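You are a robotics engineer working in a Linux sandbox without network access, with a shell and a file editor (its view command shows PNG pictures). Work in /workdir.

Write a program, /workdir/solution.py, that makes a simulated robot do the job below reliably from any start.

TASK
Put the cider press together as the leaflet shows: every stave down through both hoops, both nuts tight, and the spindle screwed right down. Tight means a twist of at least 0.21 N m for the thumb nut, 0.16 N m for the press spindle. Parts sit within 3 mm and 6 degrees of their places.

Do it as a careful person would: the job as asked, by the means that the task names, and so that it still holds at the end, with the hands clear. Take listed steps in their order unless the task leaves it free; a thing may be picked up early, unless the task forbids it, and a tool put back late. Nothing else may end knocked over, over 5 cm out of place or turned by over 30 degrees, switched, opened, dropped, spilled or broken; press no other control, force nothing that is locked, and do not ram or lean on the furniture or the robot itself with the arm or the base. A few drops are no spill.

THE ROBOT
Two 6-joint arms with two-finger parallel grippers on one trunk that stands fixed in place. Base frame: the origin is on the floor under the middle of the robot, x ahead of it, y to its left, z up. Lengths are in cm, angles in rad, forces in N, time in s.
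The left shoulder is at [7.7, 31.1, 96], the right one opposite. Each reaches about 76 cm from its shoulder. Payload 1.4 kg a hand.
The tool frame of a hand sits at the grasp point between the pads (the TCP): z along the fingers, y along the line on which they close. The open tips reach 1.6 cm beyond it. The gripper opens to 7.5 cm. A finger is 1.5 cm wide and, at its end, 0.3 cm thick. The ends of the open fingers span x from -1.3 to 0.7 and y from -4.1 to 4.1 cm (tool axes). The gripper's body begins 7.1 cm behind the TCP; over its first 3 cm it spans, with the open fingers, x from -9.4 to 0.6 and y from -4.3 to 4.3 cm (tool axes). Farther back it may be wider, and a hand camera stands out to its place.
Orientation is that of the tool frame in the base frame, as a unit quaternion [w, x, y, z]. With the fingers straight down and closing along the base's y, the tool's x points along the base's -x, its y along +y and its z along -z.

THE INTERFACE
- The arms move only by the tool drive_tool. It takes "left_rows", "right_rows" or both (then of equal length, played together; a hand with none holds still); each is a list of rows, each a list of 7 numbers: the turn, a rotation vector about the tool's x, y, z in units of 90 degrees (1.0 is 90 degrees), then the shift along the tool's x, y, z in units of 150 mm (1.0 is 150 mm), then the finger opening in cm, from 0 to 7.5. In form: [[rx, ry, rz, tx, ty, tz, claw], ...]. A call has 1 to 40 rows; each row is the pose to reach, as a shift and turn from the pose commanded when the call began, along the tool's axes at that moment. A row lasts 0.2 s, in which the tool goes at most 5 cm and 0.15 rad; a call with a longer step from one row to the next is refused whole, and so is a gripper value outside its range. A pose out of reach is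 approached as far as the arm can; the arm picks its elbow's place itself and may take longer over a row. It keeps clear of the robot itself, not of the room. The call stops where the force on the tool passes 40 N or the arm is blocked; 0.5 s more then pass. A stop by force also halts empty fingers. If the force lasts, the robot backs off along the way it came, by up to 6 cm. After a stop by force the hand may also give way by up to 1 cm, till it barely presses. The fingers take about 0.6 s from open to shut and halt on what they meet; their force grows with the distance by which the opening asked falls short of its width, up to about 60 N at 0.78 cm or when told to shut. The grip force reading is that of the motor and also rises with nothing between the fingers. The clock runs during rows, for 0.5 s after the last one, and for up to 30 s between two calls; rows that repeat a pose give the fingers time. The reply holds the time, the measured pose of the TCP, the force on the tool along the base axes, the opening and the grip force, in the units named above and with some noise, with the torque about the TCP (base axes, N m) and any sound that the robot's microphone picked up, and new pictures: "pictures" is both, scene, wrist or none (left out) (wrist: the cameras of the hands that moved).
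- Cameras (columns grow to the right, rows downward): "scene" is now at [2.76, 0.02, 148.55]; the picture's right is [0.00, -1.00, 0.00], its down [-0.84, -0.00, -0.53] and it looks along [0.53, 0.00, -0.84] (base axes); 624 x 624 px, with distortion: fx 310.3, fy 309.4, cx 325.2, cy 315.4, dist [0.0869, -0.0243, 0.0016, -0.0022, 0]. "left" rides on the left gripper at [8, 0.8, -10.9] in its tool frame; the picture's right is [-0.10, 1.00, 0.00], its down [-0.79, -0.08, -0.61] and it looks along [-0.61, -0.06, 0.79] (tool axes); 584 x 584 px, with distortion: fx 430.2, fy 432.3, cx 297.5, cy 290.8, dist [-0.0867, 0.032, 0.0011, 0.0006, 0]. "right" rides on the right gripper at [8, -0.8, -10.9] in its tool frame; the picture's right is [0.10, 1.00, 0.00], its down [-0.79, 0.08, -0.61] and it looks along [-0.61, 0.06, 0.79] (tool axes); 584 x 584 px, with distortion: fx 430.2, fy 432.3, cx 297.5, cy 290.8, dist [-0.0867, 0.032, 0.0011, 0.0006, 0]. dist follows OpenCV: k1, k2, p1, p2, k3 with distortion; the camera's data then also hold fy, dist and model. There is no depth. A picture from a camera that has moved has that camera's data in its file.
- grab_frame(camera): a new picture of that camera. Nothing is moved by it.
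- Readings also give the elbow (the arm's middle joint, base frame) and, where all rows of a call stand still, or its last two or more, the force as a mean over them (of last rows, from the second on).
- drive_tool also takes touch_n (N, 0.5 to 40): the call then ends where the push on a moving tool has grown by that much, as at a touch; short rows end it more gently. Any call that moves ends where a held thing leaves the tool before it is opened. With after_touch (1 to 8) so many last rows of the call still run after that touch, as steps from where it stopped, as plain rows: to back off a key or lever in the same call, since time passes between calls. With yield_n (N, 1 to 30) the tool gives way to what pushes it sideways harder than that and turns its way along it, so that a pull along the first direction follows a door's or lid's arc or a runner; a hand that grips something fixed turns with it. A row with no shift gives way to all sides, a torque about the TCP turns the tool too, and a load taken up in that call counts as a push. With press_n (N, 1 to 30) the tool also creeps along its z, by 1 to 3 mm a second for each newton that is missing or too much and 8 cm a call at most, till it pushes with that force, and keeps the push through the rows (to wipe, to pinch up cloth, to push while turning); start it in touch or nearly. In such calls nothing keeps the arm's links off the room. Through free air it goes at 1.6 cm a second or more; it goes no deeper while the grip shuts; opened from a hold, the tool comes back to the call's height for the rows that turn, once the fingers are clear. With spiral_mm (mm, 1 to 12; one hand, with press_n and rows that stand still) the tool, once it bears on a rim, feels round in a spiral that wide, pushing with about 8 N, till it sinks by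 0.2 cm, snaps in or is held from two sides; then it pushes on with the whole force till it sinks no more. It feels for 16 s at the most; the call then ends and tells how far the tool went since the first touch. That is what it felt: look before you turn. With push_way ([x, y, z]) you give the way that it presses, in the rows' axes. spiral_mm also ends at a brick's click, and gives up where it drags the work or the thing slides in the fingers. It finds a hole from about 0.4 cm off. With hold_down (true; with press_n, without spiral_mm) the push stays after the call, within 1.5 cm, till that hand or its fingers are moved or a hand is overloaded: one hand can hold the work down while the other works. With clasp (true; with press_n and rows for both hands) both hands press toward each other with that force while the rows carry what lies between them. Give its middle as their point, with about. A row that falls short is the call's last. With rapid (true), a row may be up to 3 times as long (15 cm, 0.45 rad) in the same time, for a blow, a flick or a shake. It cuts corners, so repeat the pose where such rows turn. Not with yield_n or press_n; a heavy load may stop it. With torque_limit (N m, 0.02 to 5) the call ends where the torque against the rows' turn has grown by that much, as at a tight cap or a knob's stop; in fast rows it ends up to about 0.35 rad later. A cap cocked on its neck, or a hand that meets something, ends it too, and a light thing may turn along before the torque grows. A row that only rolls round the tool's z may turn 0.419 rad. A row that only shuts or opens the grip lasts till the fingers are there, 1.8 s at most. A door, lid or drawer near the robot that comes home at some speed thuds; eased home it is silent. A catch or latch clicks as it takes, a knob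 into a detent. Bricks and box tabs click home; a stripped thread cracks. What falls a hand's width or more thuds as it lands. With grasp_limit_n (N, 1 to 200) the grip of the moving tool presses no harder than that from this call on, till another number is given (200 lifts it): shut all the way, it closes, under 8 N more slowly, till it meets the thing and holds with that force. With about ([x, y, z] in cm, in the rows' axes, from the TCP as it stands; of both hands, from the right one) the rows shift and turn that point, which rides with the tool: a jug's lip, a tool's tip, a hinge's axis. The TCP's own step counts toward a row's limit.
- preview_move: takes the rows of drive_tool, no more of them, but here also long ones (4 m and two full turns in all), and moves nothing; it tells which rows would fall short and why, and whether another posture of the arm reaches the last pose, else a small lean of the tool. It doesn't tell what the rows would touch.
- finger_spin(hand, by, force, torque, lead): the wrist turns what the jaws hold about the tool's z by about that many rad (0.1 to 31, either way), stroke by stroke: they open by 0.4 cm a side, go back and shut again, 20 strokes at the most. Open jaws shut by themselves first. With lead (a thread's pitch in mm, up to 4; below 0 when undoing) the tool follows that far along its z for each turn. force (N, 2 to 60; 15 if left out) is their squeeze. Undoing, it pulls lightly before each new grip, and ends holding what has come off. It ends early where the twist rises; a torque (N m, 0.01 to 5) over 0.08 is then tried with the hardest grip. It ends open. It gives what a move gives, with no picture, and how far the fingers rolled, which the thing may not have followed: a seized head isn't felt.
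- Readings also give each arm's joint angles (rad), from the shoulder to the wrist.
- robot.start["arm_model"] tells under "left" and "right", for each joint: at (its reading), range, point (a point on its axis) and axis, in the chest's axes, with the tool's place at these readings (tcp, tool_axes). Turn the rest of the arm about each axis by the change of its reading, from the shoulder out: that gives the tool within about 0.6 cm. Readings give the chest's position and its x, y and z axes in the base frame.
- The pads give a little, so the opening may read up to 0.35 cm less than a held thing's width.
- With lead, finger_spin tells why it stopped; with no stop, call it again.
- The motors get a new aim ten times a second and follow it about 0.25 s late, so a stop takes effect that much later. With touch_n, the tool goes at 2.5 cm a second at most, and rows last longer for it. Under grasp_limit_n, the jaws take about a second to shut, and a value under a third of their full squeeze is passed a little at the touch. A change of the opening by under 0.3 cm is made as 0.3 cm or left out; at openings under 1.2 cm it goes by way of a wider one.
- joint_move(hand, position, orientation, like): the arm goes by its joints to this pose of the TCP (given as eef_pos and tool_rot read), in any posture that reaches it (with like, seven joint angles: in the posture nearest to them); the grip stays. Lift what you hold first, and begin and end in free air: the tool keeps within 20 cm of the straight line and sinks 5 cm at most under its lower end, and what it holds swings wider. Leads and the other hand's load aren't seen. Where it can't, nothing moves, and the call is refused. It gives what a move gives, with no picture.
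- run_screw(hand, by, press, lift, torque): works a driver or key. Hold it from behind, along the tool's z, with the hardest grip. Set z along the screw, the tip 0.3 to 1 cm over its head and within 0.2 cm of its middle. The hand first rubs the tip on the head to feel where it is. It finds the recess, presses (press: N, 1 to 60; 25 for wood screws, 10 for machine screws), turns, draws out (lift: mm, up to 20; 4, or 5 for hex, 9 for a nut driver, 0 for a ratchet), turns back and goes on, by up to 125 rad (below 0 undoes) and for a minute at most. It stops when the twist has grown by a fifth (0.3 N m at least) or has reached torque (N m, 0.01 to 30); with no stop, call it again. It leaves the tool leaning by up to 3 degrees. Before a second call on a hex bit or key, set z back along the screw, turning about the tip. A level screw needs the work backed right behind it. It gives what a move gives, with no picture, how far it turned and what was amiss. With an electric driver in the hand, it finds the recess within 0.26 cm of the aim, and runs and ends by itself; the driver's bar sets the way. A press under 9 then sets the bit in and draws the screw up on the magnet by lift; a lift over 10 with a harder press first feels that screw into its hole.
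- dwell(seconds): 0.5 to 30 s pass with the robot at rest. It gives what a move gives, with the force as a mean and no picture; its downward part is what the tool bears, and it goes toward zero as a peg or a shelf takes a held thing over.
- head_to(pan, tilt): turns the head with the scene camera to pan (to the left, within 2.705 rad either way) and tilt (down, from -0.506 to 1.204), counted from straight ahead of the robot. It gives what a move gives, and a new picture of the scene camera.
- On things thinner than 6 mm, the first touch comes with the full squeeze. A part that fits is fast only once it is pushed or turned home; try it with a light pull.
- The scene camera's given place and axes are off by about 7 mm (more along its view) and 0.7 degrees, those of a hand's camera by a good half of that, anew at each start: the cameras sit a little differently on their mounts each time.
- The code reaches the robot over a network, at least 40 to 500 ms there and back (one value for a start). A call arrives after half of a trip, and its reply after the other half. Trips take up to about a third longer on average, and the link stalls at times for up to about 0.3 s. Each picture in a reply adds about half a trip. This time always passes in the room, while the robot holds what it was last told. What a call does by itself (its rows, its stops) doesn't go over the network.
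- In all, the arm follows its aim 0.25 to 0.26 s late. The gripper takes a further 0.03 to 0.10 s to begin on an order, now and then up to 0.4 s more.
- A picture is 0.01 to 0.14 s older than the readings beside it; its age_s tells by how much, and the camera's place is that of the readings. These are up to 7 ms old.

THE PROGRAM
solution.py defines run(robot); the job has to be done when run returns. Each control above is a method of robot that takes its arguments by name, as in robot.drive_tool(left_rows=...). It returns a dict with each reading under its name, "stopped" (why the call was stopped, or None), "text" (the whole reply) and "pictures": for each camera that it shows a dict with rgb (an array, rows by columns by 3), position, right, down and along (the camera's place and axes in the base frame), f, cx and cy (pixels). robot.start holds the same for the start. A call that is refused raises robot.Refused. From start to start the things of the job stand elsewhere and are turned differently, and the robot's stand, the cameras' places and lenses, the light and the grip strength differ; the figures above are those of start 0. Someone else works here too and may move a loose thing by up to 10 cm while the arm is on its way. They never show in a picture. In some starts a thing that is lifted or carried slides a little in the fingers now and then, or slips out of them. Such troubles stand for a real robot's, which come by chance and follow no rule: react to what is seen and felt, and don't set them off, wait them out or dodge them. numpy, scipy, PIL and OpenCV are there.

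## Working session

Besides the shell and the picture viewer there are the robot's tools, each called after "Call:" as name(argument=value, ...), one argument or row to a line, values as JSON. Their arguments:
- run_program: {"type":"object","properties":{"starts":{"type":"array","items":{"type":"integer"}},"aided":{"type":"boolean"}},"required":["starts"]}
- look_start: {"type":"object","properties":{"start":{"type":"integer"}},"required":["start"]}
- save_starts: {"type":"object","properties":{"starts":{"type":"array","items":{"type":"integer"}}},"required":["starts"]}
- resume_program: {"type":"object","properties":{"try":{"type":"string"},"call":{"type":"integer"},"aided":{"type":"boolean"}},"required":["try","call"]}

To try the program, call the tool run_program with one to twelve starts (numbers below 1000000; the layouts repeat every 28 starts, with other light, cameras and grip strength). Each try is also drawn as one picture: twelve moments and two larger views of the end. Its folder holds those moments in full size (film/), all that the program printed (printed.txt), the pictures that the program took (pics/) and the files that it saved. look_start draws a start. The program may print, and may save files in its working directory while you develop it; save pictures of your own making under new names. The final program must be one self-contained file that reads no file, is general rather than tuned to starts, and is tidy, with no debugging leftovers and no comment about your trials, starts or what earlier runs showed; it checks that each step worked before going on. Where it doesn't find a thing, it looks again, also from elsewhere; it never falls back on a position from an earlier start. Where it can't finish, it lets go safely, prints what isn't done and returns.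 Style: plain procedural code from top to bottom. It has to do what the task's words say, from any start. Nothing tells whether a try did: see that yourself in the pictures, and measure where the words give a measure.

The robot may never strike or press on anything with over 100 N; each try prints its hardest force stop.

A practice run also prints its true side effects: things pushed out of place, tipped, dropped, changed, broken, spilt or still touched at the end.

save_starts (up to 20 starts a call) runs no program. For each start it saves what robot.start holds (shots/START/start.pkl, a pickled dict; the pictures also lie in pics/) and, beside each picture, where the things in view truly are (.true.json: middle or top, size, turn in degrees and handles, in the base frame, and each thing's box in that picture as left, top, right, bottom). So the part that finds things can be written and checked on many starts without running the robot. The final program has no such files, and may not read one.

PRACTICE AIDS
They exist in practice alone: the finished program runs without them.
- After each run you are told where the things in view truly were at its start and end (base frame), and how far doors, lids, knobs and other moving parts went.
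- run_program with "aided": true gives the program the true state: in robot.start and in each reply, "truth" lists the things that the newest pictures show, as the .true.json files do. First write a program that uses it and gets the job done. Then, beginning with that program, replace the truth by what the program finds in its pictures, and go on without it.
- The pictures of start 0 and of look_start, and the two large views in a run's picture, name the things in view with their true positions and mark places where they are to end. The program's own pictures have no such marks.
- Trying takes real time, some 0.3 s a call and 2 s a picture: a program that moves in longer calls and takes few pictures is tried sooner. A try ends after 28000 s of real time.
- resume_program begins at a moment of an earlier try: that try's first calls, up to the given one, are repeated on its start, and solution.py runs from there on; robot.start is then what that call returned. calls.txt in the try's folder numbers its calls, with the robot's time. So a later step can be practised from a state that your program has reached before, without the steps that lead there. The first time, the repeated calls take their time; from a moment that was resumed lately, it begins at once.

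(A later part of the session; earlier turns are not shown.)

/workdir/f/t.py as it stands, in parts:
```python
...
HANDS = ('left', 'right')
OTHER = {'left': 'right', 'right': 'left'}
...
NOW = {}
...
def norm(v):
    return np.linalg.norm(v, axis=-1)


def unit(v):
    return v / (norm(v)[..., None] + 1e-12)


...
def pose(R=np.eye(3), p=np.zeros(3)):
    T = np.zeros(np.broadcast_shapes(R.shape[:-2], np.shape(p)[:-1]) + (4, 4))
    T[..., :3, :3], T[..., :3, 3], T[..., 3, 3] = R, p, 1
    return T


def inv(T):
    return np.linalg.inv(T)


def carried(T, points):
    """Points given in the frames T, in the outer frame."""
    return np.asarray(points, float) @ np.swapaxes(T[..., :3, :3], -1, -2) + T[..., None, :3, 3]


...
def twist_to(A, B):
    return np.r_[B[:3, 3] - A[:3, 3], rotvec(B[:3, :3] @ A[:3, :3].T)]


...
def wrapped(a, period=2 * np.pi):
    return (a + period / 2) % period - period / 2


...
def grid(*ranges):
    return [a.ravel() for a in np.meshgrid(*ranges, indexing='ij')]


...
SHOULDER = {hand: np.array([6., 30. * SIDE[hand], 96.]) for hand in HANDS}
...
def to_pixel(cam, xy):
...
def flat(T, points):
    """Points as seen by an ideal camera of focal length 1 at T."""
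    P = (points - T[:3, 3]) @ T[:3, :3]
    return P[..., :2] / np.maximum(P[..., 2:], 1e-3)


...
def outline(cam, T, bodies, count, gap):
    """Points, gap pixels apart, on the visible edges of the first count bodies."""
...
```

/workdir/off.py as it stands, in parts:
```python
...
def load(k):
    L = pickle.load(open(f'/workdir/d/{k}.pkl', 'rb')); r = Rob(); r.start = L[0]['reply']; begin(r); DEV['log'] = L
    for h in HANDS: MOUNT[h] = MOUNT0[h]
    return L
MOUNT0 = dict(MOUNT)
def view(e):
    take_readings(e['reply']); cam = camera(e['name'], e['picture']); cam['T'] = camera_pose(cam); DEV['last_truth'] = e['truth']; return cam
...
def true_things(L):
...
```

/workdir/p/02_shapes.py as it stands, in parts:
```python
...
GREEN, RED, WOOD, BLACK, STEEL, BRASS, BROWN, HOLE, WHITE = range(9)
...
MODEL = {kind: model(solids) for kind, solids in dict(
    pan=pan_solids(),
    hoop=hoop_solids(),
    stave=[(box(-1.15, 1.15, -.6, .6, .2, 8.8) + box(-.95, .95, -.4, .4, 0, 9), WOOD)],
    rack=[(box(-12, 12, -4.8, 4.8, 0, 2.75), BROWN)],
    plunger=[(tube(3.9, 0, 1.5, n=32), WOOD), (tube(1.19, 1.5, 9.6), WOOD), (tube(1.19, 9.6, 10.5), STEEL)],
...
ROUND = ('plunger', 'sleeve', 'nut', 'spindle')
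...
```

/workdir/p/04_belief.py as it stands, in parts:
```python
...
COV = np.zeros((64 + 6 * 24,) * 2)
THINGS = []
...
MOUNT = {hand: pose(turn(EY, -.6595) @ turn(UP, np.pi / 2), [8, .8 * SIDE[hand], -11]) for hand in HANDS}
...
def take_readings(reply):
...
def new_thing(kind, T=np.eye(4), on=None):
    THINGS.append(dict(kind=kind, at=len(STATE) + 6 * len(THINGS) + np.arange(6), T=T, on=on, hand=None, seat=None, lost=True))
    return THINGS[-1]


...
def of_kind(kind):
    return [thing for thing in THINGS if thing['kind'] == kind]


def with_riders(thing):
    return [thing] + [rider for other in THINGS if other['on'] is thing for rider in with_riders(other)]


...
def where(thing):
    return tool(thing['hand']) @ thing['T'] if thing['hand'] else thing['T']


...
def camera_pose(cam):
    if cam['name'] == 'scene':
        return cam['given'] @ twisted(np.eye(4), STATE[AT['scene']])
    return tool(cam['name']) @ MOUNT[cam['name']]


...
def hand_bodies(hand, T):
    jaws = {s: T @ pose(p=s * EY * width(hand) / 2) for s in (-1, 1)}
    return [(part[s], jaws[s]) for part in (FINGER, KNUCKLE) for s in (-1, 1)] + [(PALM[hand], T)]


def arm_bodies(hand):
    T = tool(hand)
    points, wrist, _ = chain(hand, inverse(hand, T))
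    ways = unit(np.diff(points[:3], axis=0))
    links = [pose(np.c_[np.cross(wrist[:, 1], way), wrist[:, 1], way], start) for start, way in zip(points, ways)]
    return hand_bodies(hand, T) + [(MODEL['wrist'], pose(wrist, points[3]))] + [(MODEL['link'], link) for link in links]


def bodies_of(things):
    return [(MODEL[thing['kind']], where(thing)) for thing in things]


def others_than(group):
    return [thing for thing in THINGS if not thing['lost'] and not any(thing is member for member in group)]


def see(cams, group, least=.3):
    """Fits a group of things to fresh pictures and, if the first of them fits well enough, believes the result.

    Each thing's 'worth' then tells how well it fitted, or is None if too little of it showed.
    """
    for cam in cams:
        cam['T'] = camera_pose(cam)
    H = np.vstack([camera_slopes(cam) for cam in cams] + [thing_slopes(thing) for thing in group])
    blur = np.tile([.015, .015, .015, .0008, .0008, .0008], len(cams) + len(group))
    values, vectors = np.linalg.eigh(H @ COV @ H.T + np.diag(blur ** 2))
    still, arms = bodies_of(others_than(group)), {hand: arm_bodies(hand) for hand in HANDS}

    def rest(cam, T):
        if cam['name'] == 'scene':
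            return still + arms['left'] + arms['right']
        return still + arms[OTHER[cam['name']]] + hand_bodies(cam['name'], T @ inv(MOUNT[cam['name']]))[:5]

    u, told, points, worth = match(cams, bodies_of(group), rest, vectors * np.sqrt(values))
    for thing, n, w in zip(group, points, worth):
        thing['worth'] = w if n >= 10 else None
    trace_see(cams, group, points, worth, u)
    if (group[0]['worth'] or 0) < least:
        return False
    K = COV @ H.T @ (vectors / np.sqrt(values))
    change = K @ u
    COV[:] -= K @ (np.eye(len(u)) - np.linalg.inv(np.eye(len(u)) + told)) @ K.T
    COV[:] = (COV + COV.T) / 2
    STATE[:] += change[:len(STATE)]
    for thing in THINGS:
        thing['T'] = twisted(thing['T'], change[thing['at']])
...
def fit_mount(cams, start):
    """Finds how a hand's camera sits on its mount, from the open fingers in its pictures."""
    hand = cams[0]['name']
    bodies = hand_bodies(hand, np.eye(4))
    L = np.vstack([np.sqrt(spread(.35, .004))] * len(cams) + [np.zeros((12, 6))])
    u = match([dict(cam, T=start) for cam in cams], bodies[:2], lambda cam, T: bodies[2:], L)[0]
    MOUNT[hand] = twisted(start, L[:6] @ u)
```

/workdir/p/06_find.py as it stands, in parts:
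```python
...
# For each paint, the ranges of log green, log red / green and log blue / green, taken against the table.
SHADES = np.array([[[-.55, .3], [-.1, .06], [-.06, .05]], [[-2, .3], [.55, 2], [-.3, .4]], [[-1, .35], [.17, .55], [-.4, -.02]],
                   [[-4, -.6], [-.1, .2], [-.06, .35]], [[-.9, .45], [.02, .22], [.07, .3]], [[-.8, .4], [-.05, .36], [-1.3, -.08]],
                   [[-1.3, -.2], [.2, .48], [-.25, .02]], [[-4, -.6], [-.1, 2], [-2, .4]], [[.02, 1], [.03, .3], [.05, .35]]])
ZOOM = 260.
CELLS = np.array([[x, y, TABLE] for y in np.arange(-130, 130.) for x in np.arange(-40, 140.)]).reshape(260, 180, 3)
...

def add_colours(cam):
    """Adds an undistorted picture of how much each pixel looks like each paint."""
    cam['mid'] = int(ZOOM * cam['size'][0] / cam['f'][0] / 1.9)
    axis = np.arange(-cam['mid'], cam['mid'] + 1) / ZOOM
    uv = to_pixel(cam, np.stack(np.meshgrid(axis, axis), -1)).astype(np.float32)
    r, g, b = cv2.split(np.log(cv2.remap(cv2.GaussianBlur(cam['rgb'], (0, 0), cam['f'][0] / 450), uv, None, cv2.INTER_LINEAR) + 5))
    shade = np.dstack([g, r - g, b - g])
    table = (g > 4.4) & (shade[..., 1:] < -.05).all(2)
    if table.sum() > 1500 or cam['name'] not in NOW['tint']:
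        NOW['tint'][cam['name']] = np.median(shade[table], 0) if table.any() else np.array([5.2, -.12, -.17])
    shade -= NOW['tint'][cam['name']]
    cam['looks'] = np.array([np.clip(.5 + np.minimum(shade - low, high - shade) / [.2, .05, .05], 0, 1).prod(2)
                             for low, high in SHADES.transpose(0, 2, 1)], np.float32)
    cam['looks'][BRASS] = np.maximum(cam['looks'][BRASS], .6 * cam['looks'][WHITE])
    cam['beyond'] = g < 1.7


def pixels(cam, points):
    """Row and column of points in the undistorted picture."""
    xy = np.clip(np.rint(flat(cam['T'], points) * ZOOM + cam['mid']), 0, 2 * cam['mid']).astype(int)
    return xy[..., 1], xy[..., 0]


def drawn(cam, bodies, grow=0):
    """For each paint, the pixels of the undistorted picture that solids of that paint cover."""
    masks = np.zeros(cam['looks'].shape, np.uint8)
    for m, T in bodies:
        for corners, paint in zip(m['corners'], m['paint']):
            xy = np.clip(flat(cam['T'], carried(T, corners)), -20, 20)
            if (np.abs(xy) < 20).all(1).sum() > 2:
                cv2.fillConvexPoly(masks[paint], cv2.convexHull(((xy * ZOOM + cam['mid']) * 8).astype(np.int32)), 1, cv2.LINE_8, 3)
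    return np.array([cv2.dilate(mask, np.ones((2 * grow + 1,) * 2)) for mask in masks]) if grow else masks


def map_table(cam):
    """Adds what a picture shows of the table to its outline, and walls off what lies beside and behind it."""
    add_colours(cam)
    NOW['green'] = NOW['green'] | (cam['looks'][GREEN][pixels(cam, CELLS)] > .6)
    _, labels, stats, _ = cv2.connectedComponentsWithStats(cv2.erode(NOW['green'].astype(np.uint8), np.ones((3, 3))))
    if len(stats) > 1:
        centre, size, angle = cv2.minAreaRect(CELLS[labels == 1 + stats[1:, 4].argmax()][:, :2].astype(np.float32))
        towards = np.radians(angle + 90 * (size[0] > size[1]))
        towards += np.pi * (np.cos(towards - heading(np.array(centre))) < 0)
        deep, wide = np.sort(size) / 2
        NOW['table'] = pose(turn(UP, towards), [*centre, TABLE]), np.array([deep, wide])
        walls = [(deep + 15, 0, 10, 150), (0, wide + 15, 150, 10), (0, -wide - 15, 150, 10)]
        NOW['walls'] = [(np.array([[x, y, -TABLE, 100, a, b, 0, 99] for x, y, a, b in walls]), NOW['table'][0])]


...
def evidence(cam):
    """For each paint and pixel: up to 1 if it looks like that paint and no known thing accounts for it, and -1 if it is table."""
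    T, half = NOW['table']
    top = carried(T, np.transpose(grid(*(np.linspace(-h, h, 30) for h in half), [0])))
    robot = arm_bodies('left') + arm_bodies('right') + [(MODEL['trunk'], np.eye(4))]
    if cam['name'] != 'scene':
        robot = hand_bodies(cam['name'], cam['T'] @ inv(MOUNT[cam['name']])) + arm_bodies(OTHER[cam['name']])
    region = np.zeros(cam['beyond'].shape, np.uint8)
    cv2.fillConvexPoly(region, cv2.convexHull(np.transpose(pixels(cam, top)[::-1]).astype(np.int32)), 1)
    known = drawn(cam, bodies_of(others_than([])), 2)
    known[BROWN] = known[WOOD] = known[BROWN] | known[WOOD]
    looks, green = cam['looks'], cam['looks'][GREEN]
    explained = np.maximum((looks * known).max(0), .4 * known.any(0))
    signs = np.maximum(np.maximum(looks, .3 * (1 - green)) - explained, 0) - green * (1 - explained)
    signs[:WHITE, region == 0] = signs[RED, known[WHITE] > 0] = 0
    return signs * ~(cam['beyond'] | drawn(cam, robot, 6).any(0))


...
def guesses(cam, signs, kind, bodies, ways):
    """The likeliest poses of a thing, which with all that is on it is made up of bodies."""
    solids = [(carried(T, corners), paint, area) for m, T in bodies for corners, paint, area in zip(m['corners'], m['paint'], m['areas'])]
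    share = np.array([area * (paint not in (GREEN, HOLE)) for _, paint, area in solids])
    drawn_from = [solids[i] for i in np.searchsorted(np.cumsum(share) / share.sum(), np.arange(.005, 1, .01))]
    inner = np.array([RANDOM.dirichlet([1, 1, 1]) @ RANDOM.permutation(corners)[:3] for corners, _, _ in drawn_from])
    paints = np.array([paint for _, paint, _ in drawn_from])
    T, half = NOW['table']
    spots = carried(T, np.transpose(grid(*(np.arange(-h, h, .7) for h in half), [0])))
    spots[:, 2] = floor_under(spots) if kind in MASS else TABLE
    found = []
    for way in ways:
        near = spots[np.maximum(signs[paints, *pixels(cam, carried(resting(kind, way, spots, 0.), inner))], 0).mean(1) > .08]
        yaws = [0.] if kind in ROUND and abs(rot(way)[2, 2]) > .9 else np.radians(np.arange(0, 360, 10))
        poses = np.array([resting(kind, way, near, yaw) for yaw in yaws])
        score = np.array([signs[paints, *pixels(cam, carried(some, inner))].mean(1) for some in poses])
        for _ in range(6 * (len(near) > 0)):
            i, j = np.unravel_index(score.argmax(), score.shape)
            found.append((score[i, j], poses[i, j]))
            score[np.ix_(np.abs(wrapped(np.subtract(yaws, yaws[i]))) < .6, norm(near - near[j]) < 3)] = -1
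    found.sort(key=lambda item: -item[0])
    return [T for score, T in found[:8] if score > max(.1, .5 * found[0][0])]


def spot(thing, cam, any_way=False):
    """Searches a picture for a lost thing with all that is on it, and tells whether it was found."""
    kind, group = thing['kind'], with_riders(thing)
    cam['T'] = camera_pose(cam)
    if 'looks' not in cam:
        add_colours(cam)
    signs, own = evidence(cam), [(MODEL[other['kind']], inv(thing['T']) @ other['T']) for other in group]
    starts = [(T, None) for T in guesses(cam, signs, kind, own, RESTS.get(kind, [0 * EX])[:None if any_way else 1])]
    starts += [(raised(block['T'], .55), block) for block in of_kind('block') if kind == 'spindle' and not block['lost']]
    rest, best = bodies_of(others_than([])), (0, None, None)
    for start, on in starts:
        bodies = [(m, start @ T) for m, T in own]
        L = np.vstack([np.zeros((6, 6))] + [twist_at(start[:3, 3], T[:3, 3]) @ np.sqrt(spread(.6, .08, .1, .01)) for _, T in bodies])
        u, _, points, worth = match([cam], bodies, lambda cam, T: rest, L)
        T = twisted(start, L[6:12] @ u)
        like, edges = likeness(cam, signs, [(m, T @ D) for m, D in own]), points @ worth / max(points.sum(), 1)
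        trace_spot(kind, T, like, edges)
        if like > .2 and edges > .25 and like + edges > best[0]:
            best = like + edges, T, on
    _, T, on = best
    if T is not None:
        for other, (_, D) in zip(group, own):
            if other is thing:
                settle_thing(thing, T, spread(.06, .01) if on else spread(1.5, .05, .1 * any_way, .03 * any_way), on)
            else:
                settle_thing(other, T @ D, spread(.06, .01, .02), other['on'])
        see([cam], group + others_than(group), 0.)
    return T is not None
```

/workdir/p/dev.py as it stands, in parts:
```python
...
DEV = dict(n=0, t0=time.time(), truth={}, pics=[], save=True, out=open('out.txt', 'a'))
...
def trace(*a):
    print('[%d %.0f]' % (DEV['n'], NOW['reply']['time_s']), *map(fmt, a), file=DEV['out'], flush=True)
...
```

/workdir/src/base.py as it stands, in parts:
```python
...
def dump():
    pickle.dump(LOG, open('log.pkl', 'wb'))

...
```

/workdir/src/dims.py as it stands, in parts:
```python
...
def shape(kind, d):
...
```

```bash
cd /workdir; python - <<'EOF'
s=open('p/06_find.py').read()
s=s.replace("""    shade -= NOW['tint'][cam['name']]
""","""    shade -= NOW['tint'][cam['name']]
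    table = (table & (np.abs(shade) < [.5, .08, .08]).all(2)).astype(np.float32)[..., None]
    shade -= cv2.blur(shade * table, (45, 45)) / (cv2.blur(table, (45, 45))[..., None] + .02)
""")
s=s.replace("SHADES = np.array([[[-.55, .3], [-.1, .06], [-.06, .05]]","SHADES = np.array([[[-.36, .2], [-.1, .06], [-.06, .05]]")
s=s.replace("[[-4, -.6], [-.1, .2], [-.06, .35]]","[[-4, -.42], [-.1, .2], [-.08, .35]]")
s=s.replace("""            if (np.abs(xy) < 20).all(1).sum() > 2:
""","""            if (np.abs(xy) < 20).all(1).sum() > 2:
                xy -= unit(xy - xy.mean(0)) * .6 / ZOOM
""")
s=s.replace("""        score = np.array([signs[paints, *pixels(cam, carried(some, inner))].mean(1) for some in poses])
""","""        score = np.zeros(poses.shape[:2])
        for i, some in enumerate(poses):
            rows, columns = pixels(cam, carried(some, inner))
            area = rows.var(1) * columns.var(1) - ((rows * columns).mean(1) - rows.mean(1) * columns.mean(1)) ** 2
            score[i] = signs[paints, rows, columns].mean(1) * (np.abs(area) ** .25 * norm(near - cam['T'][:3, 3])) ** .7
""")
s=s.replace("if score > max(.1, .5 * found[0][0])]","if score > .5 * found[0][0]]")
open('p/06_find.py','w').write(s)
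EOF
export OMP_NUM_THREADS=1; python t6.py 0 1 2 3 4 5 6 7 8 9 10 11 12 13 > f/a.txt & python t6.py 14 15 16 17 18 19 20 21 22 23 24 25 26 27 > f/b.txt; wait; cat f/a.txt f/b.txt | sed 's/0\././g; s/ pan:[^ ]* rac:[^ ]*//; s/ bea:[^ ]* plu:[^ ]*//'
```

```text
0 14s  lea:.66/.56(.21/.15) hoo:.44/.28 blo:.46/.51 spi:.50/.40(.50/.19) sle:.75/.53 sle:.71/.56 nut:.83/.42 nut:.78/.53
1 14s  lea:.68/.64(.25/.11) hoo:.46/.27 blo:.74/.41 spi:.51/.48(.61/.33) sle:.80/.49 sle:.72/.50 nut:.97/.57 nut:1.00/.53
2 17s  lea:.40/.36(.22/.10) hoo:.48/.29 blo:.77/.51 spi:.68/.42(.56/.44) sle:.68/.54 sle:.70/.43 nut:.99/.49 nut:.62/.46
3 14s  lea:.64/.40(.16/.17) hoo:.56/.28 blo:.65/.67 spi:.67/.46(.46/.31) sle:.71/.54 sle:.67/.54 nut:1.00/.51 nut:.80/.49
4 14s  lea:.71/.54(.29/.16) hoo:.61/.26 blo:.50/.49 spi:.61/.41(.37/.23) sle:.64/.51 sle:.28/.35 nut:.51/.28 nut:.35/.29
5 14s  lea:.33/.40(.20/.17) hoo:.55/.26 blo:.74/.44 spi:.31/.45(.38/.36) sle:.62/.47 sle:.56/.48 nut:1.00/.50 nut:.99/.41
6 15s  lea:.63/.46(.25/.16) hoo:.44/.26 blo:.66/.57 spi:.54/.40(.29/.30) sle:.78/.47 sle:.64/.45 nut:.99/.45 nut:1.00/.45
7 19s  lea:.24/.32(.23/.07) hoo:.51/.03 MISS blo:.61/.52 spi:.44/.09 MISS(.40/.07) sle:.62/.48 sle:.54/.47 nut:.87/.32 nut:.69/.28
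8 14s  lea:.63/.43(.27/.17) hoo:.63/.31 blo:.56/.56 spi:.53/.39(.36/.41) sle:.70/.58 sle:.70/.52 nut:1.00/.51 nut:.96/.49
9 15s  lea:.58/.38(.28/.21) hoo:.21/.23 MISS blo:.73/.43 spi:.53/.40(.48/.37) sle:.64/.38 sle:.64/.45 nut:1.00/.42 nut:.99/.36
10 14s  lea:.33/.37(.29/.16) hoo:.48/.33 blo:.65/.67 spi:.63/.32(.50/.41) sle:.78/.60 sle:.67/.31 nut:1.00/.60 nut:1.00/.54
11 13s  lea:.38/.25(.29/.24) hoo:.44/.26 MISS(.15/.13) blo:.67/.55(.30/.02) spi:.85/.29(.50/.42) sle:.19/.10 MISS sle:.11/.16 MISS nut:.49/.14 MISS nut:.49/.14 MISS
12 14s  lea:.67/.66(.41/.23) hoo:.44/.25 blo:.65/.59 spi:.35/.45(.04/.28) sle:.66/.47 sle:.58/.42 nut:.93/.48 nut:1.00/.43
13 16s  lea:.29/.38(.29/.16) hoo:.68/.27 blo:.65/.58 spi:.73/.34(.09/.17) sle:.80/.51 sle:.73/.45 nut:.99/.44 nut:.77/.40
14 19s  lea:.37/.36(.22/.26) hoo:.44/.30 blo:.28/.05 MISS(.16/.08) spi:.57/.21(.44/.24) sle:.82/.46 sle:.78/.51 nut:1.00/.46 nut:.92/.46
15 15s  lea:.63/.50(.34/.15) hoo:.55/.25 blo:.56/.56 spi:.75/.35(.38/.20) sle:.79/.49 sle:.78/.47 nut:.99/.46 nut:1.00/.45
16 16s  lea:.46/.36(.24/.15) hoo:.62/.29 blo:.62/.62(.14/.09) spi:.69/.60(.36/.28) sle:.85/.52 sle:.81/.52 nut:1.00/.53 nut:1.00/.49
17 16s  lea:.57/.39(.22/.16) hoo:.45/.32 blo:.72/.49 spi:.48/.57(.50/.40) sle:.76/.52 sle:.51/.51 nut:1.00/.48 nut:.86/.42
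18 15s  lea:.53/.36(.30/.13) hoo:.46/.25 MISS blo:.61/.59 spi:.37/.16 MISS(.21/.20) sle:.72/.54 sle:.71/.48 nut:1.00/.48 nut:1.00/.44
19 17s  lea:.29/.38(.24/.16) hoo:.60/.29 blo:.71/.47(.26/.06) spi:.41/.49(.33/.15) sle:.82/.63 sle:.74/.53 nut:.99/.57 nut:1.00/.53
20 16s  lea:.59/.41(.26/.24) hoo:.52/.29 blo:.70/.60(.34/.09) spi:.79/.63(.51/.36) sle:.81/.50 sle:.73/.51 nut:.95/.45 nut:.54/.42
21 13s  lea:.68/.48(.35/.15) hoo:.49/.27 blo:.73/.46 spi:.28/.46(.31/.35) sle:.77/.46 sle:.69/.34 nut:1.00/.49 nut:1.00/.45
22 13s  lea:.72/.48(.28/.14) hoo:.61/.29 blo:.64/.65 spi:.55/.32(.37/.25) sle:.81/.60 sle:.73/.55 nut:.99/.52 nut:.63/.44
23 14s  lea:.39/.34(.29/.15) hoo:.48/.23 MISS blo:.61/.60 spi:.45/.15 MISS(.34/.16) sle:.77/.48 sle:.61/.32 nut:1.00/.46 nut:.98/.38
24 15s  lea:.65/.45(.29/.16) hoo:.59/.33 blo:.73/.48 spi:.52/.53(.49/.35) sle:.83/.56 sle:.79/.53 nut:1.00/.54 nut:.98/.54
25 14s  lea:.40/.36(.33/.11) hoo:.47/.27 blo:.70/.45 spi:.55/.48(.57/.37) sle:.79/.49 sle:.74/.47 nut:1.00/.52 nut:.66/.48
26 15s  lea:.60/.45(.30/.14) hoo:.65/.29 blo:.77/.50 spi:.49/.42(.53/.34) sle:.79/.65 sle:.82/.60 nut:.99/.53 nut:.57/.51
27 15s  lea:.67/.52(.39/.21) hoo:.68/.27 blo:.68/.65 spi:.81/.61(.53/.39) sle:.78/.48 sle:.79/.48 nut:.89/.47 nut:.53/.43
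```

```bash
cd /workdir; python - <<'EOF'
import cv2, numpy as np
t=[cv2.imread(f'v/det{k}.png')[0:300,80:700] for k in (7,9,14,18,23,0,19,4)]
cv2.imwrite('v/a.png',cv2.resize(np.vstack([np.hstack(t[i:i+2]) for i in range(0,8,2)]),None,fx=1.3,fy=1.3))
EOF
```

```text
(no output)
```

View /workdir/v/a.png

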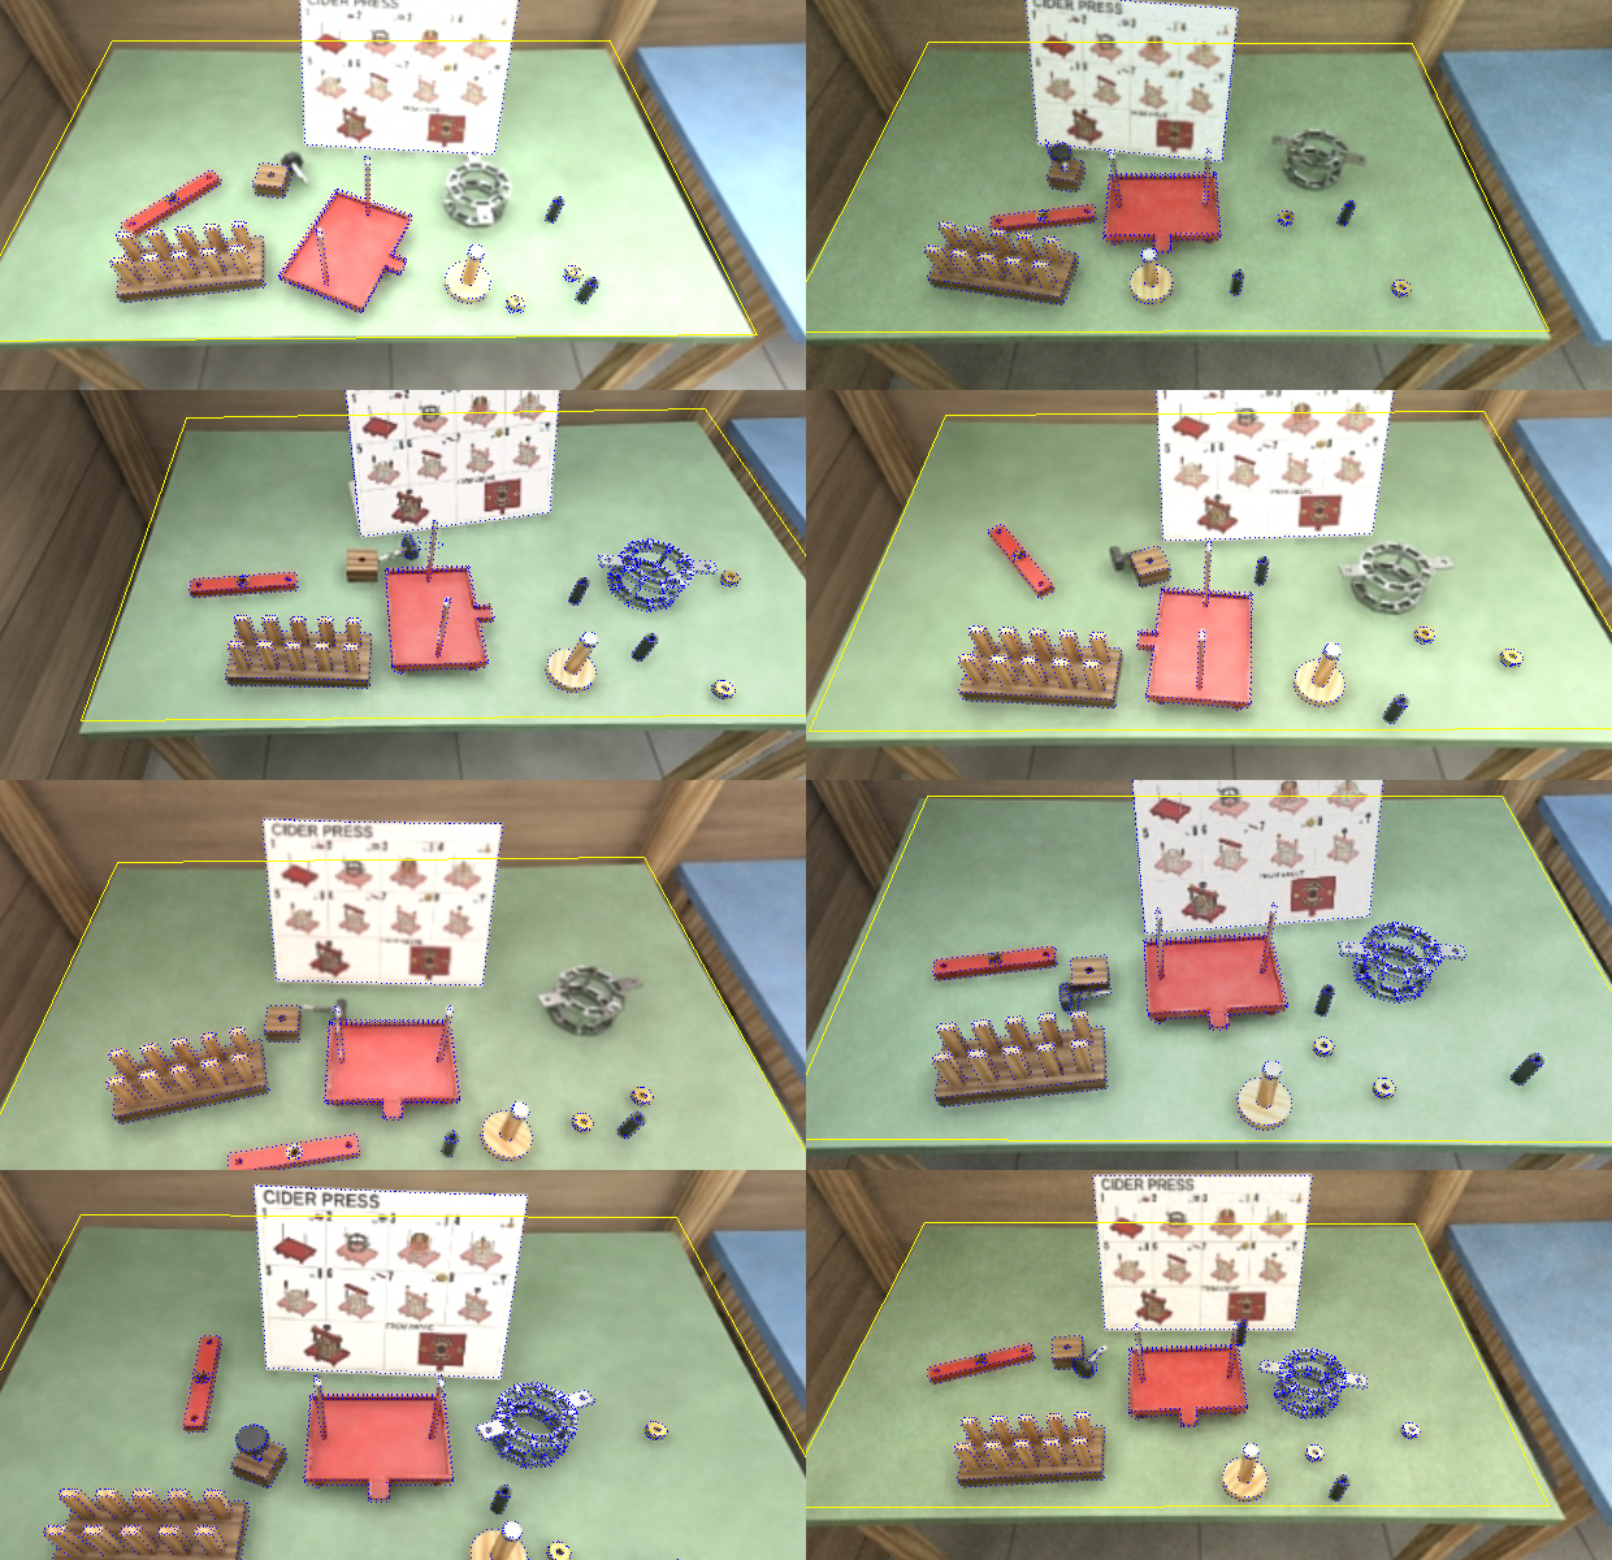

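```bash
cd /workdir; python - <<'EOF'
s=open('p/06_find.py').read()
s=s.replace("""    NOW['green'] = NOW['green'] | (cam['looks'][GREEN][pixels(cam, CELLS)] > .6)
""","""    at = pixels(cam, CELLS)
    NOW['green'] = np.where(blind(cam)[at], NOW['green'], cam['looks'][GREEN][at] > .6)
""")
s=s.replace("""def map_table(cam):
    \"\"\"Adds what a picture shows of the table to its outline, and walls off what lies beside and behind it.\"\"\"
    add_colours(cam)
""","""def blind(cam):
    \"\"\"The pixels of the undistorted picture that lie outside the real one or show the robot.\"\"\"
    if cam['name'] == 'scene':
        robot = arm_bodies('left') + arm_bodies('right') + [(MODEL['trunk'], np.eye(4))]
    else:
        robot = hand_bodies(cam['name'], cam['T'] @ inv(MOUNT[cam['name']])) + arm_bodies(OTHER[cam['name']])
    return cam['beyond'] | drawn(cam, robot, 6).any(0)


def map_table(cam):
    \"\"\"Adds what a picture shows of the table to its outline, and walls off what lies beside and behind it.\"\"\"
    add_colours(cam)
""")
s=s.replace("""    robot = arm_bodies('left') + arm_bodies('right') + [(MODEL['trunk'], np.eye(4))]
    if cam['name'] != 'scene':
        robot = hand_bodies(cam['name'], cam['T'] @ inv(MOUNT[cam['name']])) + arm_bodies(OTHER[cam['name']])
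    region""","""    region""")
s=s.replace("""    signs[:WHITE, region == 0] = signs[RED, known[WHITE] > 0] = 0
    return signs * ~(cam['beyond'] | drawn(cam, robot, 6).any(0))""","""    signs[:WHITE, region == 0] = 0
    signs[np.arange(len(signs)) != BLACK] *= 1 - known[WHITE]
    return signs * ~blind(cam)""")
s=s.replace("np.linspace(-h, h, 30) for h in half","np.linspace(-h, h, 30) for h in half - 1")
s=s.replace("""    cam['mid'] = int(""","""    cam['T'] = camera_pose(cam)
    if 'looks' in cam:
        return
    cam['mid'] = int(""")
s=s.replace("""    cam['T'] = camera_pose(cam)
    if 'looks' not in cam:
        add_colours(cam)
    signs""","""    add_colours(cam)
    signs""")
s=s.replace("""    spots[:, 2] = floor_under""","""    spots = spots[norm(spots[:, None, :2] - [SHOULDER[hand][:2] for hand in HANDS]).min(1) < 90 + 20 * (kind == 'leaflet')]
    spots[:, 2] = floor_under""")
s=s.replace("for _ in range(6 * (len(near) > 0))","for _ in range(10 * (len(near) > 0))").replace("found[:8]","found[:12]")
s=s.replace("if like > .2 and edges > .25 and like + edges > best[0]:","if min(like, edges) > .2 and like + edges > best[0]:").replace("bodies_of(others_than([])), (0, None, None)","bodies_of(others_than([])), (.55, None, None)")
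s+='''

def lose(thing):
    for other in with_riders(thing):
        other['lost'] = True
    thing.update(on=None, seat=None)


def lost_things():
    return [thing for thing in THINGS if thing['lost'] and not thing['on']]


def review(cam, any_way=True):
    """Checks what is believed against a picture, and searches it for what is lost."""
    known = [thing for thing in others_than([]) if not thing['hand']]
    fitted = known and see([cam], known, .25, len(known))
    if fitted and cam['name'] != 'scene':
        for thing in known:
            if thing['points'] >= 30 and thing['worth'] < .2 and not thing['lost'] and not (thing['on'] and thing['kind'] != 'spindle'):
                trace('refuted', thing['kind'], thing['worth'], thing['points'])
                lose(thing)
            thing['checked'] |= thing['points'] >= 20 and thing['worth'] > .3
    for thing in lost_things():
        if spot(thing, cam, any_way):
            thing['checked'] = cam['name'] != 'scene'
'''
open('p/06_find.py','w').write(s)
s=open('p/04_belief.py').read()
s=s.replace("seat=None, lost=True))","seat=None, lost=True,\n                       checked=False))")
s=s.replace('''def see(cams, group, least=.3):
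    """Fits a group of things to fresh pictures and, if the first of them fits well enough, believes the result.

    Each thing's 'worth' then tells how well it fitted, or is None if too little of it showed.
''','''def see(cams, group, least=.3, judges=1):
    """Fits a group of things to fresh pictures and, if the first few of them fit well enough, believes the result.

    Each thing's 'points' and 'worth' then tell how much of its outline showed and how well that fitted.
''')
s=s.replace("        thing['worth'] = w if n >= 10 else None\n","        thing.update(points=n, worth=w)\n")
s=s.replace("    if (group[0]['worth'] or 0) < least:","    if points[:judges].sum() < 10 or np.average(worth[:judges], weights=points[:judges]) < least:")
open('p/04_belief.py','w').write(s)
EOF
cat > t6.py <<'EOF'
from off import *
def make_things():
    for kind in ('leaflet', 'pan', 'rack'): t = new_thing(kind)
    for x, y in zip(*grid(np.arange(-2, 3) * 4.6, [-2.6, 2.6])): new_thing('stave', pose(p=[x, y, .6]), t)
    for kind in ('hoop', 'beam', 'plunger', 'block', 'spindle', 'sleeve', 'sleeve', 'nut', 'nut'): new_thing(kind)
def errors(truth):
    s = ''; pan = of_kind('pan')[0]['T']; Tp = [T for kk, T, _ in truth if kk == 'pan'][0]
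    for t in THINGS:
        if t['lost']: s += ' LOST ' + t['kind']; continue
        tr = [T for kk, T, _ in truth if kk == t['kind'] and kk not in ('spindle', 'nut')]
        if tr:
            T = min(tr, key=lambda T: norm(T[:3, 3] - t['T'][:3, 3])); d = twist_to(T, t['T'])
            yaw = 0 if t['kind'] in ROUND else wrapped(d[5], 2 * np.pi if t['kind'] == 'pan' else np.pi)
            if norm(d[:3]) > 3.5 or abs(yaw) > .1: s += ' BAD %s %s' % (t['kind'], d)
    return s + ' pan%s' % (pan[:3, 3] - Tp[:3, 3])
for k in map(int, sys.argv[1:]):
    L = load(k); make_things(); t0 = time.time(); DEV['out'] = open(f'f/det{k}.txt', 'w')
    for i in (1, 2, 3): map_table(view(L[i]))
    e0 = L[2 if k == 11 else 3]; scene = view(e0); truth = true_things(L)
    review(scene, False); s = 'scene:' + errors(truth)
    for h, order in (('left', (5, 4, 6, 7)), ('right', (9, 8, 10, 11))):
        cams = []
        for i in order:
            cam = view(L[i]); cams.append(cam); fit_mount(cams, MOUNT0[h]); review(cam, False)
    take_readings(e0['reply']); map_table(scene)
    print(k, '%.0fs' % (time.time() - t0), s, '| hands:', errors(truth), 'unchecked', [t['kind'] for t in THINGS if not t['checked'] and t['kind'] != 'stave'], [l.split()[3] for l in open(f'f/det{k}.txt') if 'refuted' in l], 'front %.1f' % (norm(NOW['table'][0][:2, 3] @ NOW['table'][0][:2, :1]) - NOW['table'][1][0]), NOW['table'][1] * 2, flush=True)
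    pickle.dump((THINGS, NOW['table'], NOW['walls']), open(f'd/things{k}.pkl', 'wb'))
    cam = scene; im = cam['rgb'][..., ::-1].astype(np.uint8).copy(); im = cv2.resize(im, None, fx=1.5, fy=1.5); B = bodies_of(others_than([])); e = outline(cam, camera_pose(cam), B, len(B), 2.5)
    for p in (e['uv'] + .5) * 1.5 - .5: im[int(p[1] + .5), int(p[0] + .5)] = 255, 0, 0
    T, half = NOW['table']; cv2.polylines(im, [(to_pixel(cam, flat(camera_pose(cam), carried(T, np.array([[-1, -1, 0], [1, -1, 0], [1, 1, 0], [-1, 1, 0]]) * np.r_[half, 0]))) * 1.5).astype(np.int32)], True, (0, 255, 255))
    cv2.imwrite(f'v/det{k}.png', im[280:640, 120:860])
EOF
export OMP_NUM_THREADS=1; python t6.py 0 1 2 3 4 5 6 7 8 9 10 11 12 13 > f/a.txt & python t6.py 14 15 16 17 18 19 20 21 22 23 24 25 26 27 > f/b.txt; wait; cat f/a.txt f/b.txt | sed 's/0\././g'
```

```text
0 18s scene: pan[-2.02 .84 -.04] | hands:  LOST spindle pan[-1.44 1.22 -.04] unchecked ['spindle'] ['spindle'] front 38.1 [79.39 126.13]
1 16s scene: pan[-.83 -.10 -.05] | hands:  pan[-.80 -.22 -.05] unchecked [] [] front 38.8 [78.70 126.16]
2 18s scene: pan[-1.74 .35 -.00] | hands:  pan[-1.44 .15 -.00] unchecked [] ['spindle', 'plunger'] front 38.5 [78.33 126.49]
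3 16s scene: pan[-.48 .91 -.02] | hands:  pan[-.51 .70 -.02] unchecked [] [] front 3.0 [78.00 125.00]
4 19s scene: pan[-2.16 .14 -.01] | hands:  pan[-1.38 .27 -.01] unchecked ['sleeve'] ['spindle'] front 38.3 [79.06 125.40]
5 17s scene: pan[-1.73 .79 -.02] | hands:  pan[-1.68 .82 -.02] unchecked [] ['plunger'] front 27.7 [79.77 126.15]
6 15s scene: pan[-.80 .55 -.03] | hands:  pan[-.84 .32 -.03] unchecked ['spindle'] ['plunger'] front 38.2 [79.50 127.09]
7 27s scene: LOST leaflet LOST hoop LOST plunger LOST sleeve LOST sleeve LOST nut LOST nut pan[-.66 .35 .04] | hands:  LOST leaflet LOST hoop LOST plunger LOST sleeve LOST sleeve LOST nut LOST nut pan[-.35 .28 .04] unchecked ['leaflet', 'hoop', 'plunger', 'sleeve', 'sleeve', 'nut', 'nut'] ['spindle'] front 3.0 [63.00 8.00]
8 17s scene: pan[-1.75 .50 -.02] | hands:  pan[-1.43 .34 -.02] unchecked [] ['spindle', 'spindle'] front 39.0 [78.00 126.00]
9 20s scene: LOST hoop pan[-1.12 .56 -.02] | hands:  pan[-1.14 .23 -.02] unchecked [] ['spindle', 'spindle', 'hoop'] front 39.0 [78.00 126.00]
10 18s scene: pan[-1.98 -.98 -.02] | hands:  pan[-1.58 -.56 -.02] unchecked [] ['spindle', 'spindle', 'spindle'] front 39.0 [79.00 125.00]
11 20s scene: LOST sleeve LOST sleeve LOST nut LOST nut pan[-.39 -.44 -.02] | hands:  LOST sleeve LOST sleeve LOST nut LOST nut pan[-.76 -.18 -.02] unchecked ['plunger', 'spindle', 'sleeve', 'sleeve', 'nut', 'nut'] [] front 34.6 [84.15 98.99]
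12 21s scene: LOST rack LOST stave LOST stave LOST stave LOST stave LOST stave LOST stave LOST stave LOST stave LOST stave LOST stave LOST beam LOST block LOST spindle pan[-.00 -.08 -.01] | hands:  LOST rack LOST stave LOST stave LOST stave LOST stave LOST stave LOST stave LOST stave LOST stave LOST stave LOST stave LOST beam LOST block pan[-.22 .11 -.01] unchecked ['rack', 'beam', 'block'] [] front -28.0 [74.00 8.00]
13 16s scene: pan[-.82 -1.03 -.02] | hands:  pan[-.83 -1.11 -.02] unchecked [] ['spindle'] front 28.6 [79.05 125.36]
14 17s scene: pan[-.59 1.08 -.03] | hands:  LOST spindle pan[-.55 .84 -.03] unchecked [] ['spindle'] front 38.9 [79.32 126.36]
15 18s scene: pan[-.88 -.19 -.01] | hands:  pan[-.95 -.08 -.01] unchecked [] ['spindle', 'spindle', 'spindle'] front 39.0 [79.00 126.00]
16 17s scene: pan[-.35 -.23 -.02] | hands:  pan[-.62 -.16 -.02] unchecked [] ['spindle', 'spindle'] front 34.2 [78.49 126.41]
17 16s scene: pan[-1.41 -.25 .03] | hands:  pan[-1.45 -.43 .03] unchecked [] [] front 38.4 [78.37 126.04]
18 18s scene: pan[-1.10 .98 -.03] | hands:  pan[-.81 1.11 -.03] unchecked [] ['spindle', 'spindle'] front 39.0 [78.00 126.00]
19 17s scene: pan[-.45 1.50 -.04] | hands:  pan[-.41 1.07 -.04] unchecked ['sleeve'] [] front 25.0 [79.00 125.00]
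20 17s scene: pan[-.65 -.02 -.02] | hands:  pan[-.76 -.15 -.02] unchecked ['hoop'] ['spindle', 'spindle'] front 34.0 [79.00 126.00]
21 16s scene: pan[-1.19 .11 -.02] | hands:  pan[-.74 -.26 -.02] unchecked [] ['rack'] front 39.0 [79.00 125.00]
22 18s scene: pan[-1.62 -.20 -.04] | hands:  pan[-1.53 -.11 -.04] unchecked ['nut'] ['spindle', 'spindle'] front 23.5 [79.03 125.46]
23 22s scene: LOST spindle pan[-1.17 -.02 -.01] | hands:  pan[-1.27 -.02 -.01] unchecked ['sleeve'] ['rack', 'spindle'] front 23.4 [78.25 125.33]
24 17s scene: pan[-1.18 -.15 -.03] | hands:  pan[-.67 -.05 -.03] unchecked [] [] front 34.5 [79.25 126.10]
25 15s scene: pan[-.28 -.16 -.02] | hands:  pan[-.17 -.25 -.02] unchecked [] [] front 4.0 [79.00 125.00]
26 15s scene: pan[-1.89 -.10 -.03] | hands:  pan[-1.77 -.11 -.03] unchecked [] [] front 33.0 [78.00 125.00]
27 17s scene: pan[-.75 .05 -.02] | hands:  pan[-.71 .18 -.02] unchecked [] [] front 34.0 [79.00 125.00]
```

```bash
cd /workdir; python - <<'EOF'
s=open('p/06_find.py').read()
s=s.replace("""    if len(stats) > 1:
        centre, size, angle = cv2.minAreaRect(CELLS[labels == 1 + stats[1:, 4].argmax()][:, :2].astype(np.float32))""","""    top = (labels > 0) & (stats[labels, 4] > 300)
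    if top.any():
        centre, size, angle = cv2.minAreaRect(CELLS[top][:, :2].astype(np.float32))""")
open('p/06_find.py','w').write(s)
EOF
grep -a "spi" f/det10.txt | grep -v "spot" | sed 's/sta:[^ ]* //g' | cut -c1-200; grep -a -B1 refuted f/det2.txt f/det21.txt | sed 's/sta:[^ ]* //g' | cut -c1-200
cat > t7.py <<'EOF'
from off import *
tiles = []
for k in (10, 15, 16, 22, 20, 8):
    L = load(k)
    for i in (5, 4):
        cam = view(L[i]); TH = pickle.load(open(f'd/things{k}.pkl', 'rb'))[0]; THINGS[:] = TH
        for t in THINGS: COV[t['at'], t['at']] = np.repeat([.15, .01], 3) ** 2 * [1, 1, 0, 0, 0, 1]
        sp = of_kind('spindle')[0]; COV[sp['at'], sp['at']] = np.repeat([.5, .1], 3) ** 2
        fit_mount([cam], MOUNT0['left']); see([cam], others_than([]), .2, 20); cam['T'] = camera_pose(cam)
        e = outline(cam, cam['T'], bodies_of([sp]), 1, 3); c = to_pixel(cam, flat(cam['T'], carried(sp['T'], [[0, 0, 4]])))[0].astype(int)
        print(k, i, sp['worth'], sp['T'][:3, 3], sp['T'][2, 2], np.degrees(np.arccos(sp['T'][2, 2])))
        im = np.pad(cam['rgb'][..., ::-1].astype(np.uint8), ((99, 99), (99, 99), (0, 0)))[c[1] + 49:c[1] + 149, c[0] + 49:c[0] + 149]
        if im.shape[:2] != (100, 100): im = np.zeros((100, 100, 3), np.uint8)
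        im = cv2.resize(im, None, fx=4, fy=4, interpolation=cv2.INTER_CUBIC)
        for p in (e['uv'] - c + 50.5) * 4: cv2.circle(im, (int(p[0]), int(p[1])), 1, (0, 255, 255), -1)
        tiles.append(im[::-1, ::-1])
cv2.imwrite('v/a.png', np.vstack([np.hstack(tiles[i:i + 4]) for i in range(0, 12, 4)]))
EOF
OMP_NUM_THREADS=1 python t7.py
```

```text
[0 6]   see212 s spi:40/0.40 lea:118/0.61 pan:277/0.53 rac:79/0.65 hoo:611/0.32 bea:77/0.56 plu:53/0.58 blo:36/0.65 |u|=0.4
[0 6]   see213 s sle:19/0.54 lea:118/0.61 pan:277/0.53 rac:79/0.65 hoo:611/0.32 bea:77/0.56 plu:53/0.58 blo:36/0.66 spi:40/0.40 |u|=0.3
[0 6]   see214 s sle:24/0.59 lea:118/0.61 pan:277/0.53 rac:79/0.65 hoo:611/0.32 bea:77/0.56 plu:53/0.58 blo:36/0.66 spi:40/0.40 sle:19/0.54 |u|=0.3
[0 6]   see215 s nut:29/0.58 lea:118/0.61 pan:277/0.53 rac:79/0.65 hoo:611/0.32 bea:77/0.56 plu:53/0.58 blo:36/0.66 spi:40/0.40 sle:19/0.54 sle:24/0.59 |u|=0.3
[0 6]   see216 s nut:29/0.57 lea:118/0.61 pan:277/0.53 rac:79/0.65 hoo:611/0.31 bea:77/0.56 plu:53/0.58 blo:36/0.66 spi:40/0.41 sle:19/0.54 sle:24/0.59 nut:29/0.58 |u|=0.3
[0 18]   see217 l lea:128/0.48 pan:355/0.48 rac:132/0.65 bea:134/0.66 plu:129/0.58 blo:64/0.63 spi:60/0.10 |u|=3.7
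[0 18] refuted spindle 0.10 60
[0 18]   see218 l spi:55/0.23 lea:128/0.48 pan:357/0.48 rac:132/0.66 bea:134/0.68 plu:128/0.61 blo:64/0.65 |u|=2.1
[0 15]   see219 l lea:112/0.50 pan:367/0.51 rac:77/0.58 hoo:265/0.36 bea:69/0.74 plu:102/0.63 blo:66/0.68 spi:59/0.18 sle:34/0.69 sle:22/0.54 nut:23/0.44 nut:31/0.58 |u|=2.4
[0 15] refuted spindle 0.18 59
[0 15]   see220 l spi:60/0.31 lea:113/0.49 pan:367/0.52 rac:77/0.61 hoo:267/0.35 bea:69/0.76 plu:102/0.64 blo:66/0.68 sle:34/0.70 sle:22/0.54 nut:23/0.43 nut:31/0.58 |u|=1.5
[0 28]   see223 r lea:121/0.35 pan:423/0.46 hoo:879/0.30 bea:11/0.59 plu:73/0.44 blo:60/0.61 spi:81/0.11 sle:37/0.60 sle:42/0.57 nut:41/0.57 nut:54/0.57 |u|=4.3
[0 28] refuted spindle 0.11 81
[0 28]   see224 r spi:61/0.28 lea:121/0.34 pan:421/0.47 hoo:878/0.30 bea:11/0.56 plu:73/0.45 blo:59/0.61 sle:37/0.62 sle:42/0.59 nut:41/0.57 nut:54/0.58 |u|=2.0
[0 26]   see225 r lea:51/0.37 pan:483/0.44 rac:108/0.64 bea:70/0.51 plu:101/0.55 blo:49/0.61 spi:56/0.26 sle:27/0.57 nut:25/0.54 |u|=3.7
f/det2.txt-[0 18]   see53 l lea:123/0.53 pan:447/0.47 rac:41/0.30 hoo:162/0.31 bea:165/0.72 blo:53/0.43 spi:38/0.04 |u|=2.8
f/det2.txt:[0 18] refuted spindle 0.04 38
--
f/det2.txt-[0 33]   see60 r lea:71/0.58 hoo:855/0.42 plu:83/0.09 nut:55/0.63 |u|=1.8
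f/det2.txt:[0 33] refuted plunger 0.09 83
--
f/det21.txt-[0 30]   see166 r lea:127/0.48 pan:451/0.48 rac:34/0.13 hoo:824/0.33 bea:90/0.51 plu:100/0.57 blo:45/0.54 spi:46/0.48 sle:42/0.74 sle:37/0.62 nut:63/0.58 |u|=3.6
f/det21.txt:[0 30] refuted rack 0.13 34
10 5 0.1243409183104679 [67.45 11.48 74.59] 0.26501166775553703 74.63235390135507
10 4 0.13273023422376198 [67.50 11.47 74.45] 0.2540789042045012 75.28098723711165
15 5 0.1360715354669809 [69.85 21.82 74.41] 0.281194386562084 73.66849763777348
15 4 0.1392542854474423 [69.82 21.76 74.44] 0.28225678267899074 73.60505716516762
16 5 0.25532957684424995 [71.98 0.97 74.52] 0.21686519766653622 77.47502260541448
16 4 0.23806300119351853 [71.87 0.96 74.32] 0.24141779466343882 76.02976513880749
22 5 0.1221714026232564 [50.39 25.46 74.36] 0.2615745305687731 74.83649025316755
22 4 0.0 [50.55 25.41 74.43] 0.28914055637140756 73.19349061306134
20 5 0.21179549556071633 [70.86 4.24 74.41] 0.2410583015842374 76.05098941345673
20 4 0.21301783448735595 [71.01 4.37 74.55] 0.30020281086041134 72.53021518282726
8 5 0.2846826296337426 [76.95 23.21 74.42] 0.3110067240593022 71.88008917546439
8 4 0.2793900815010614 [76.99 23.34 74.43] 0.2915651292323573 73.0483187183163
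```

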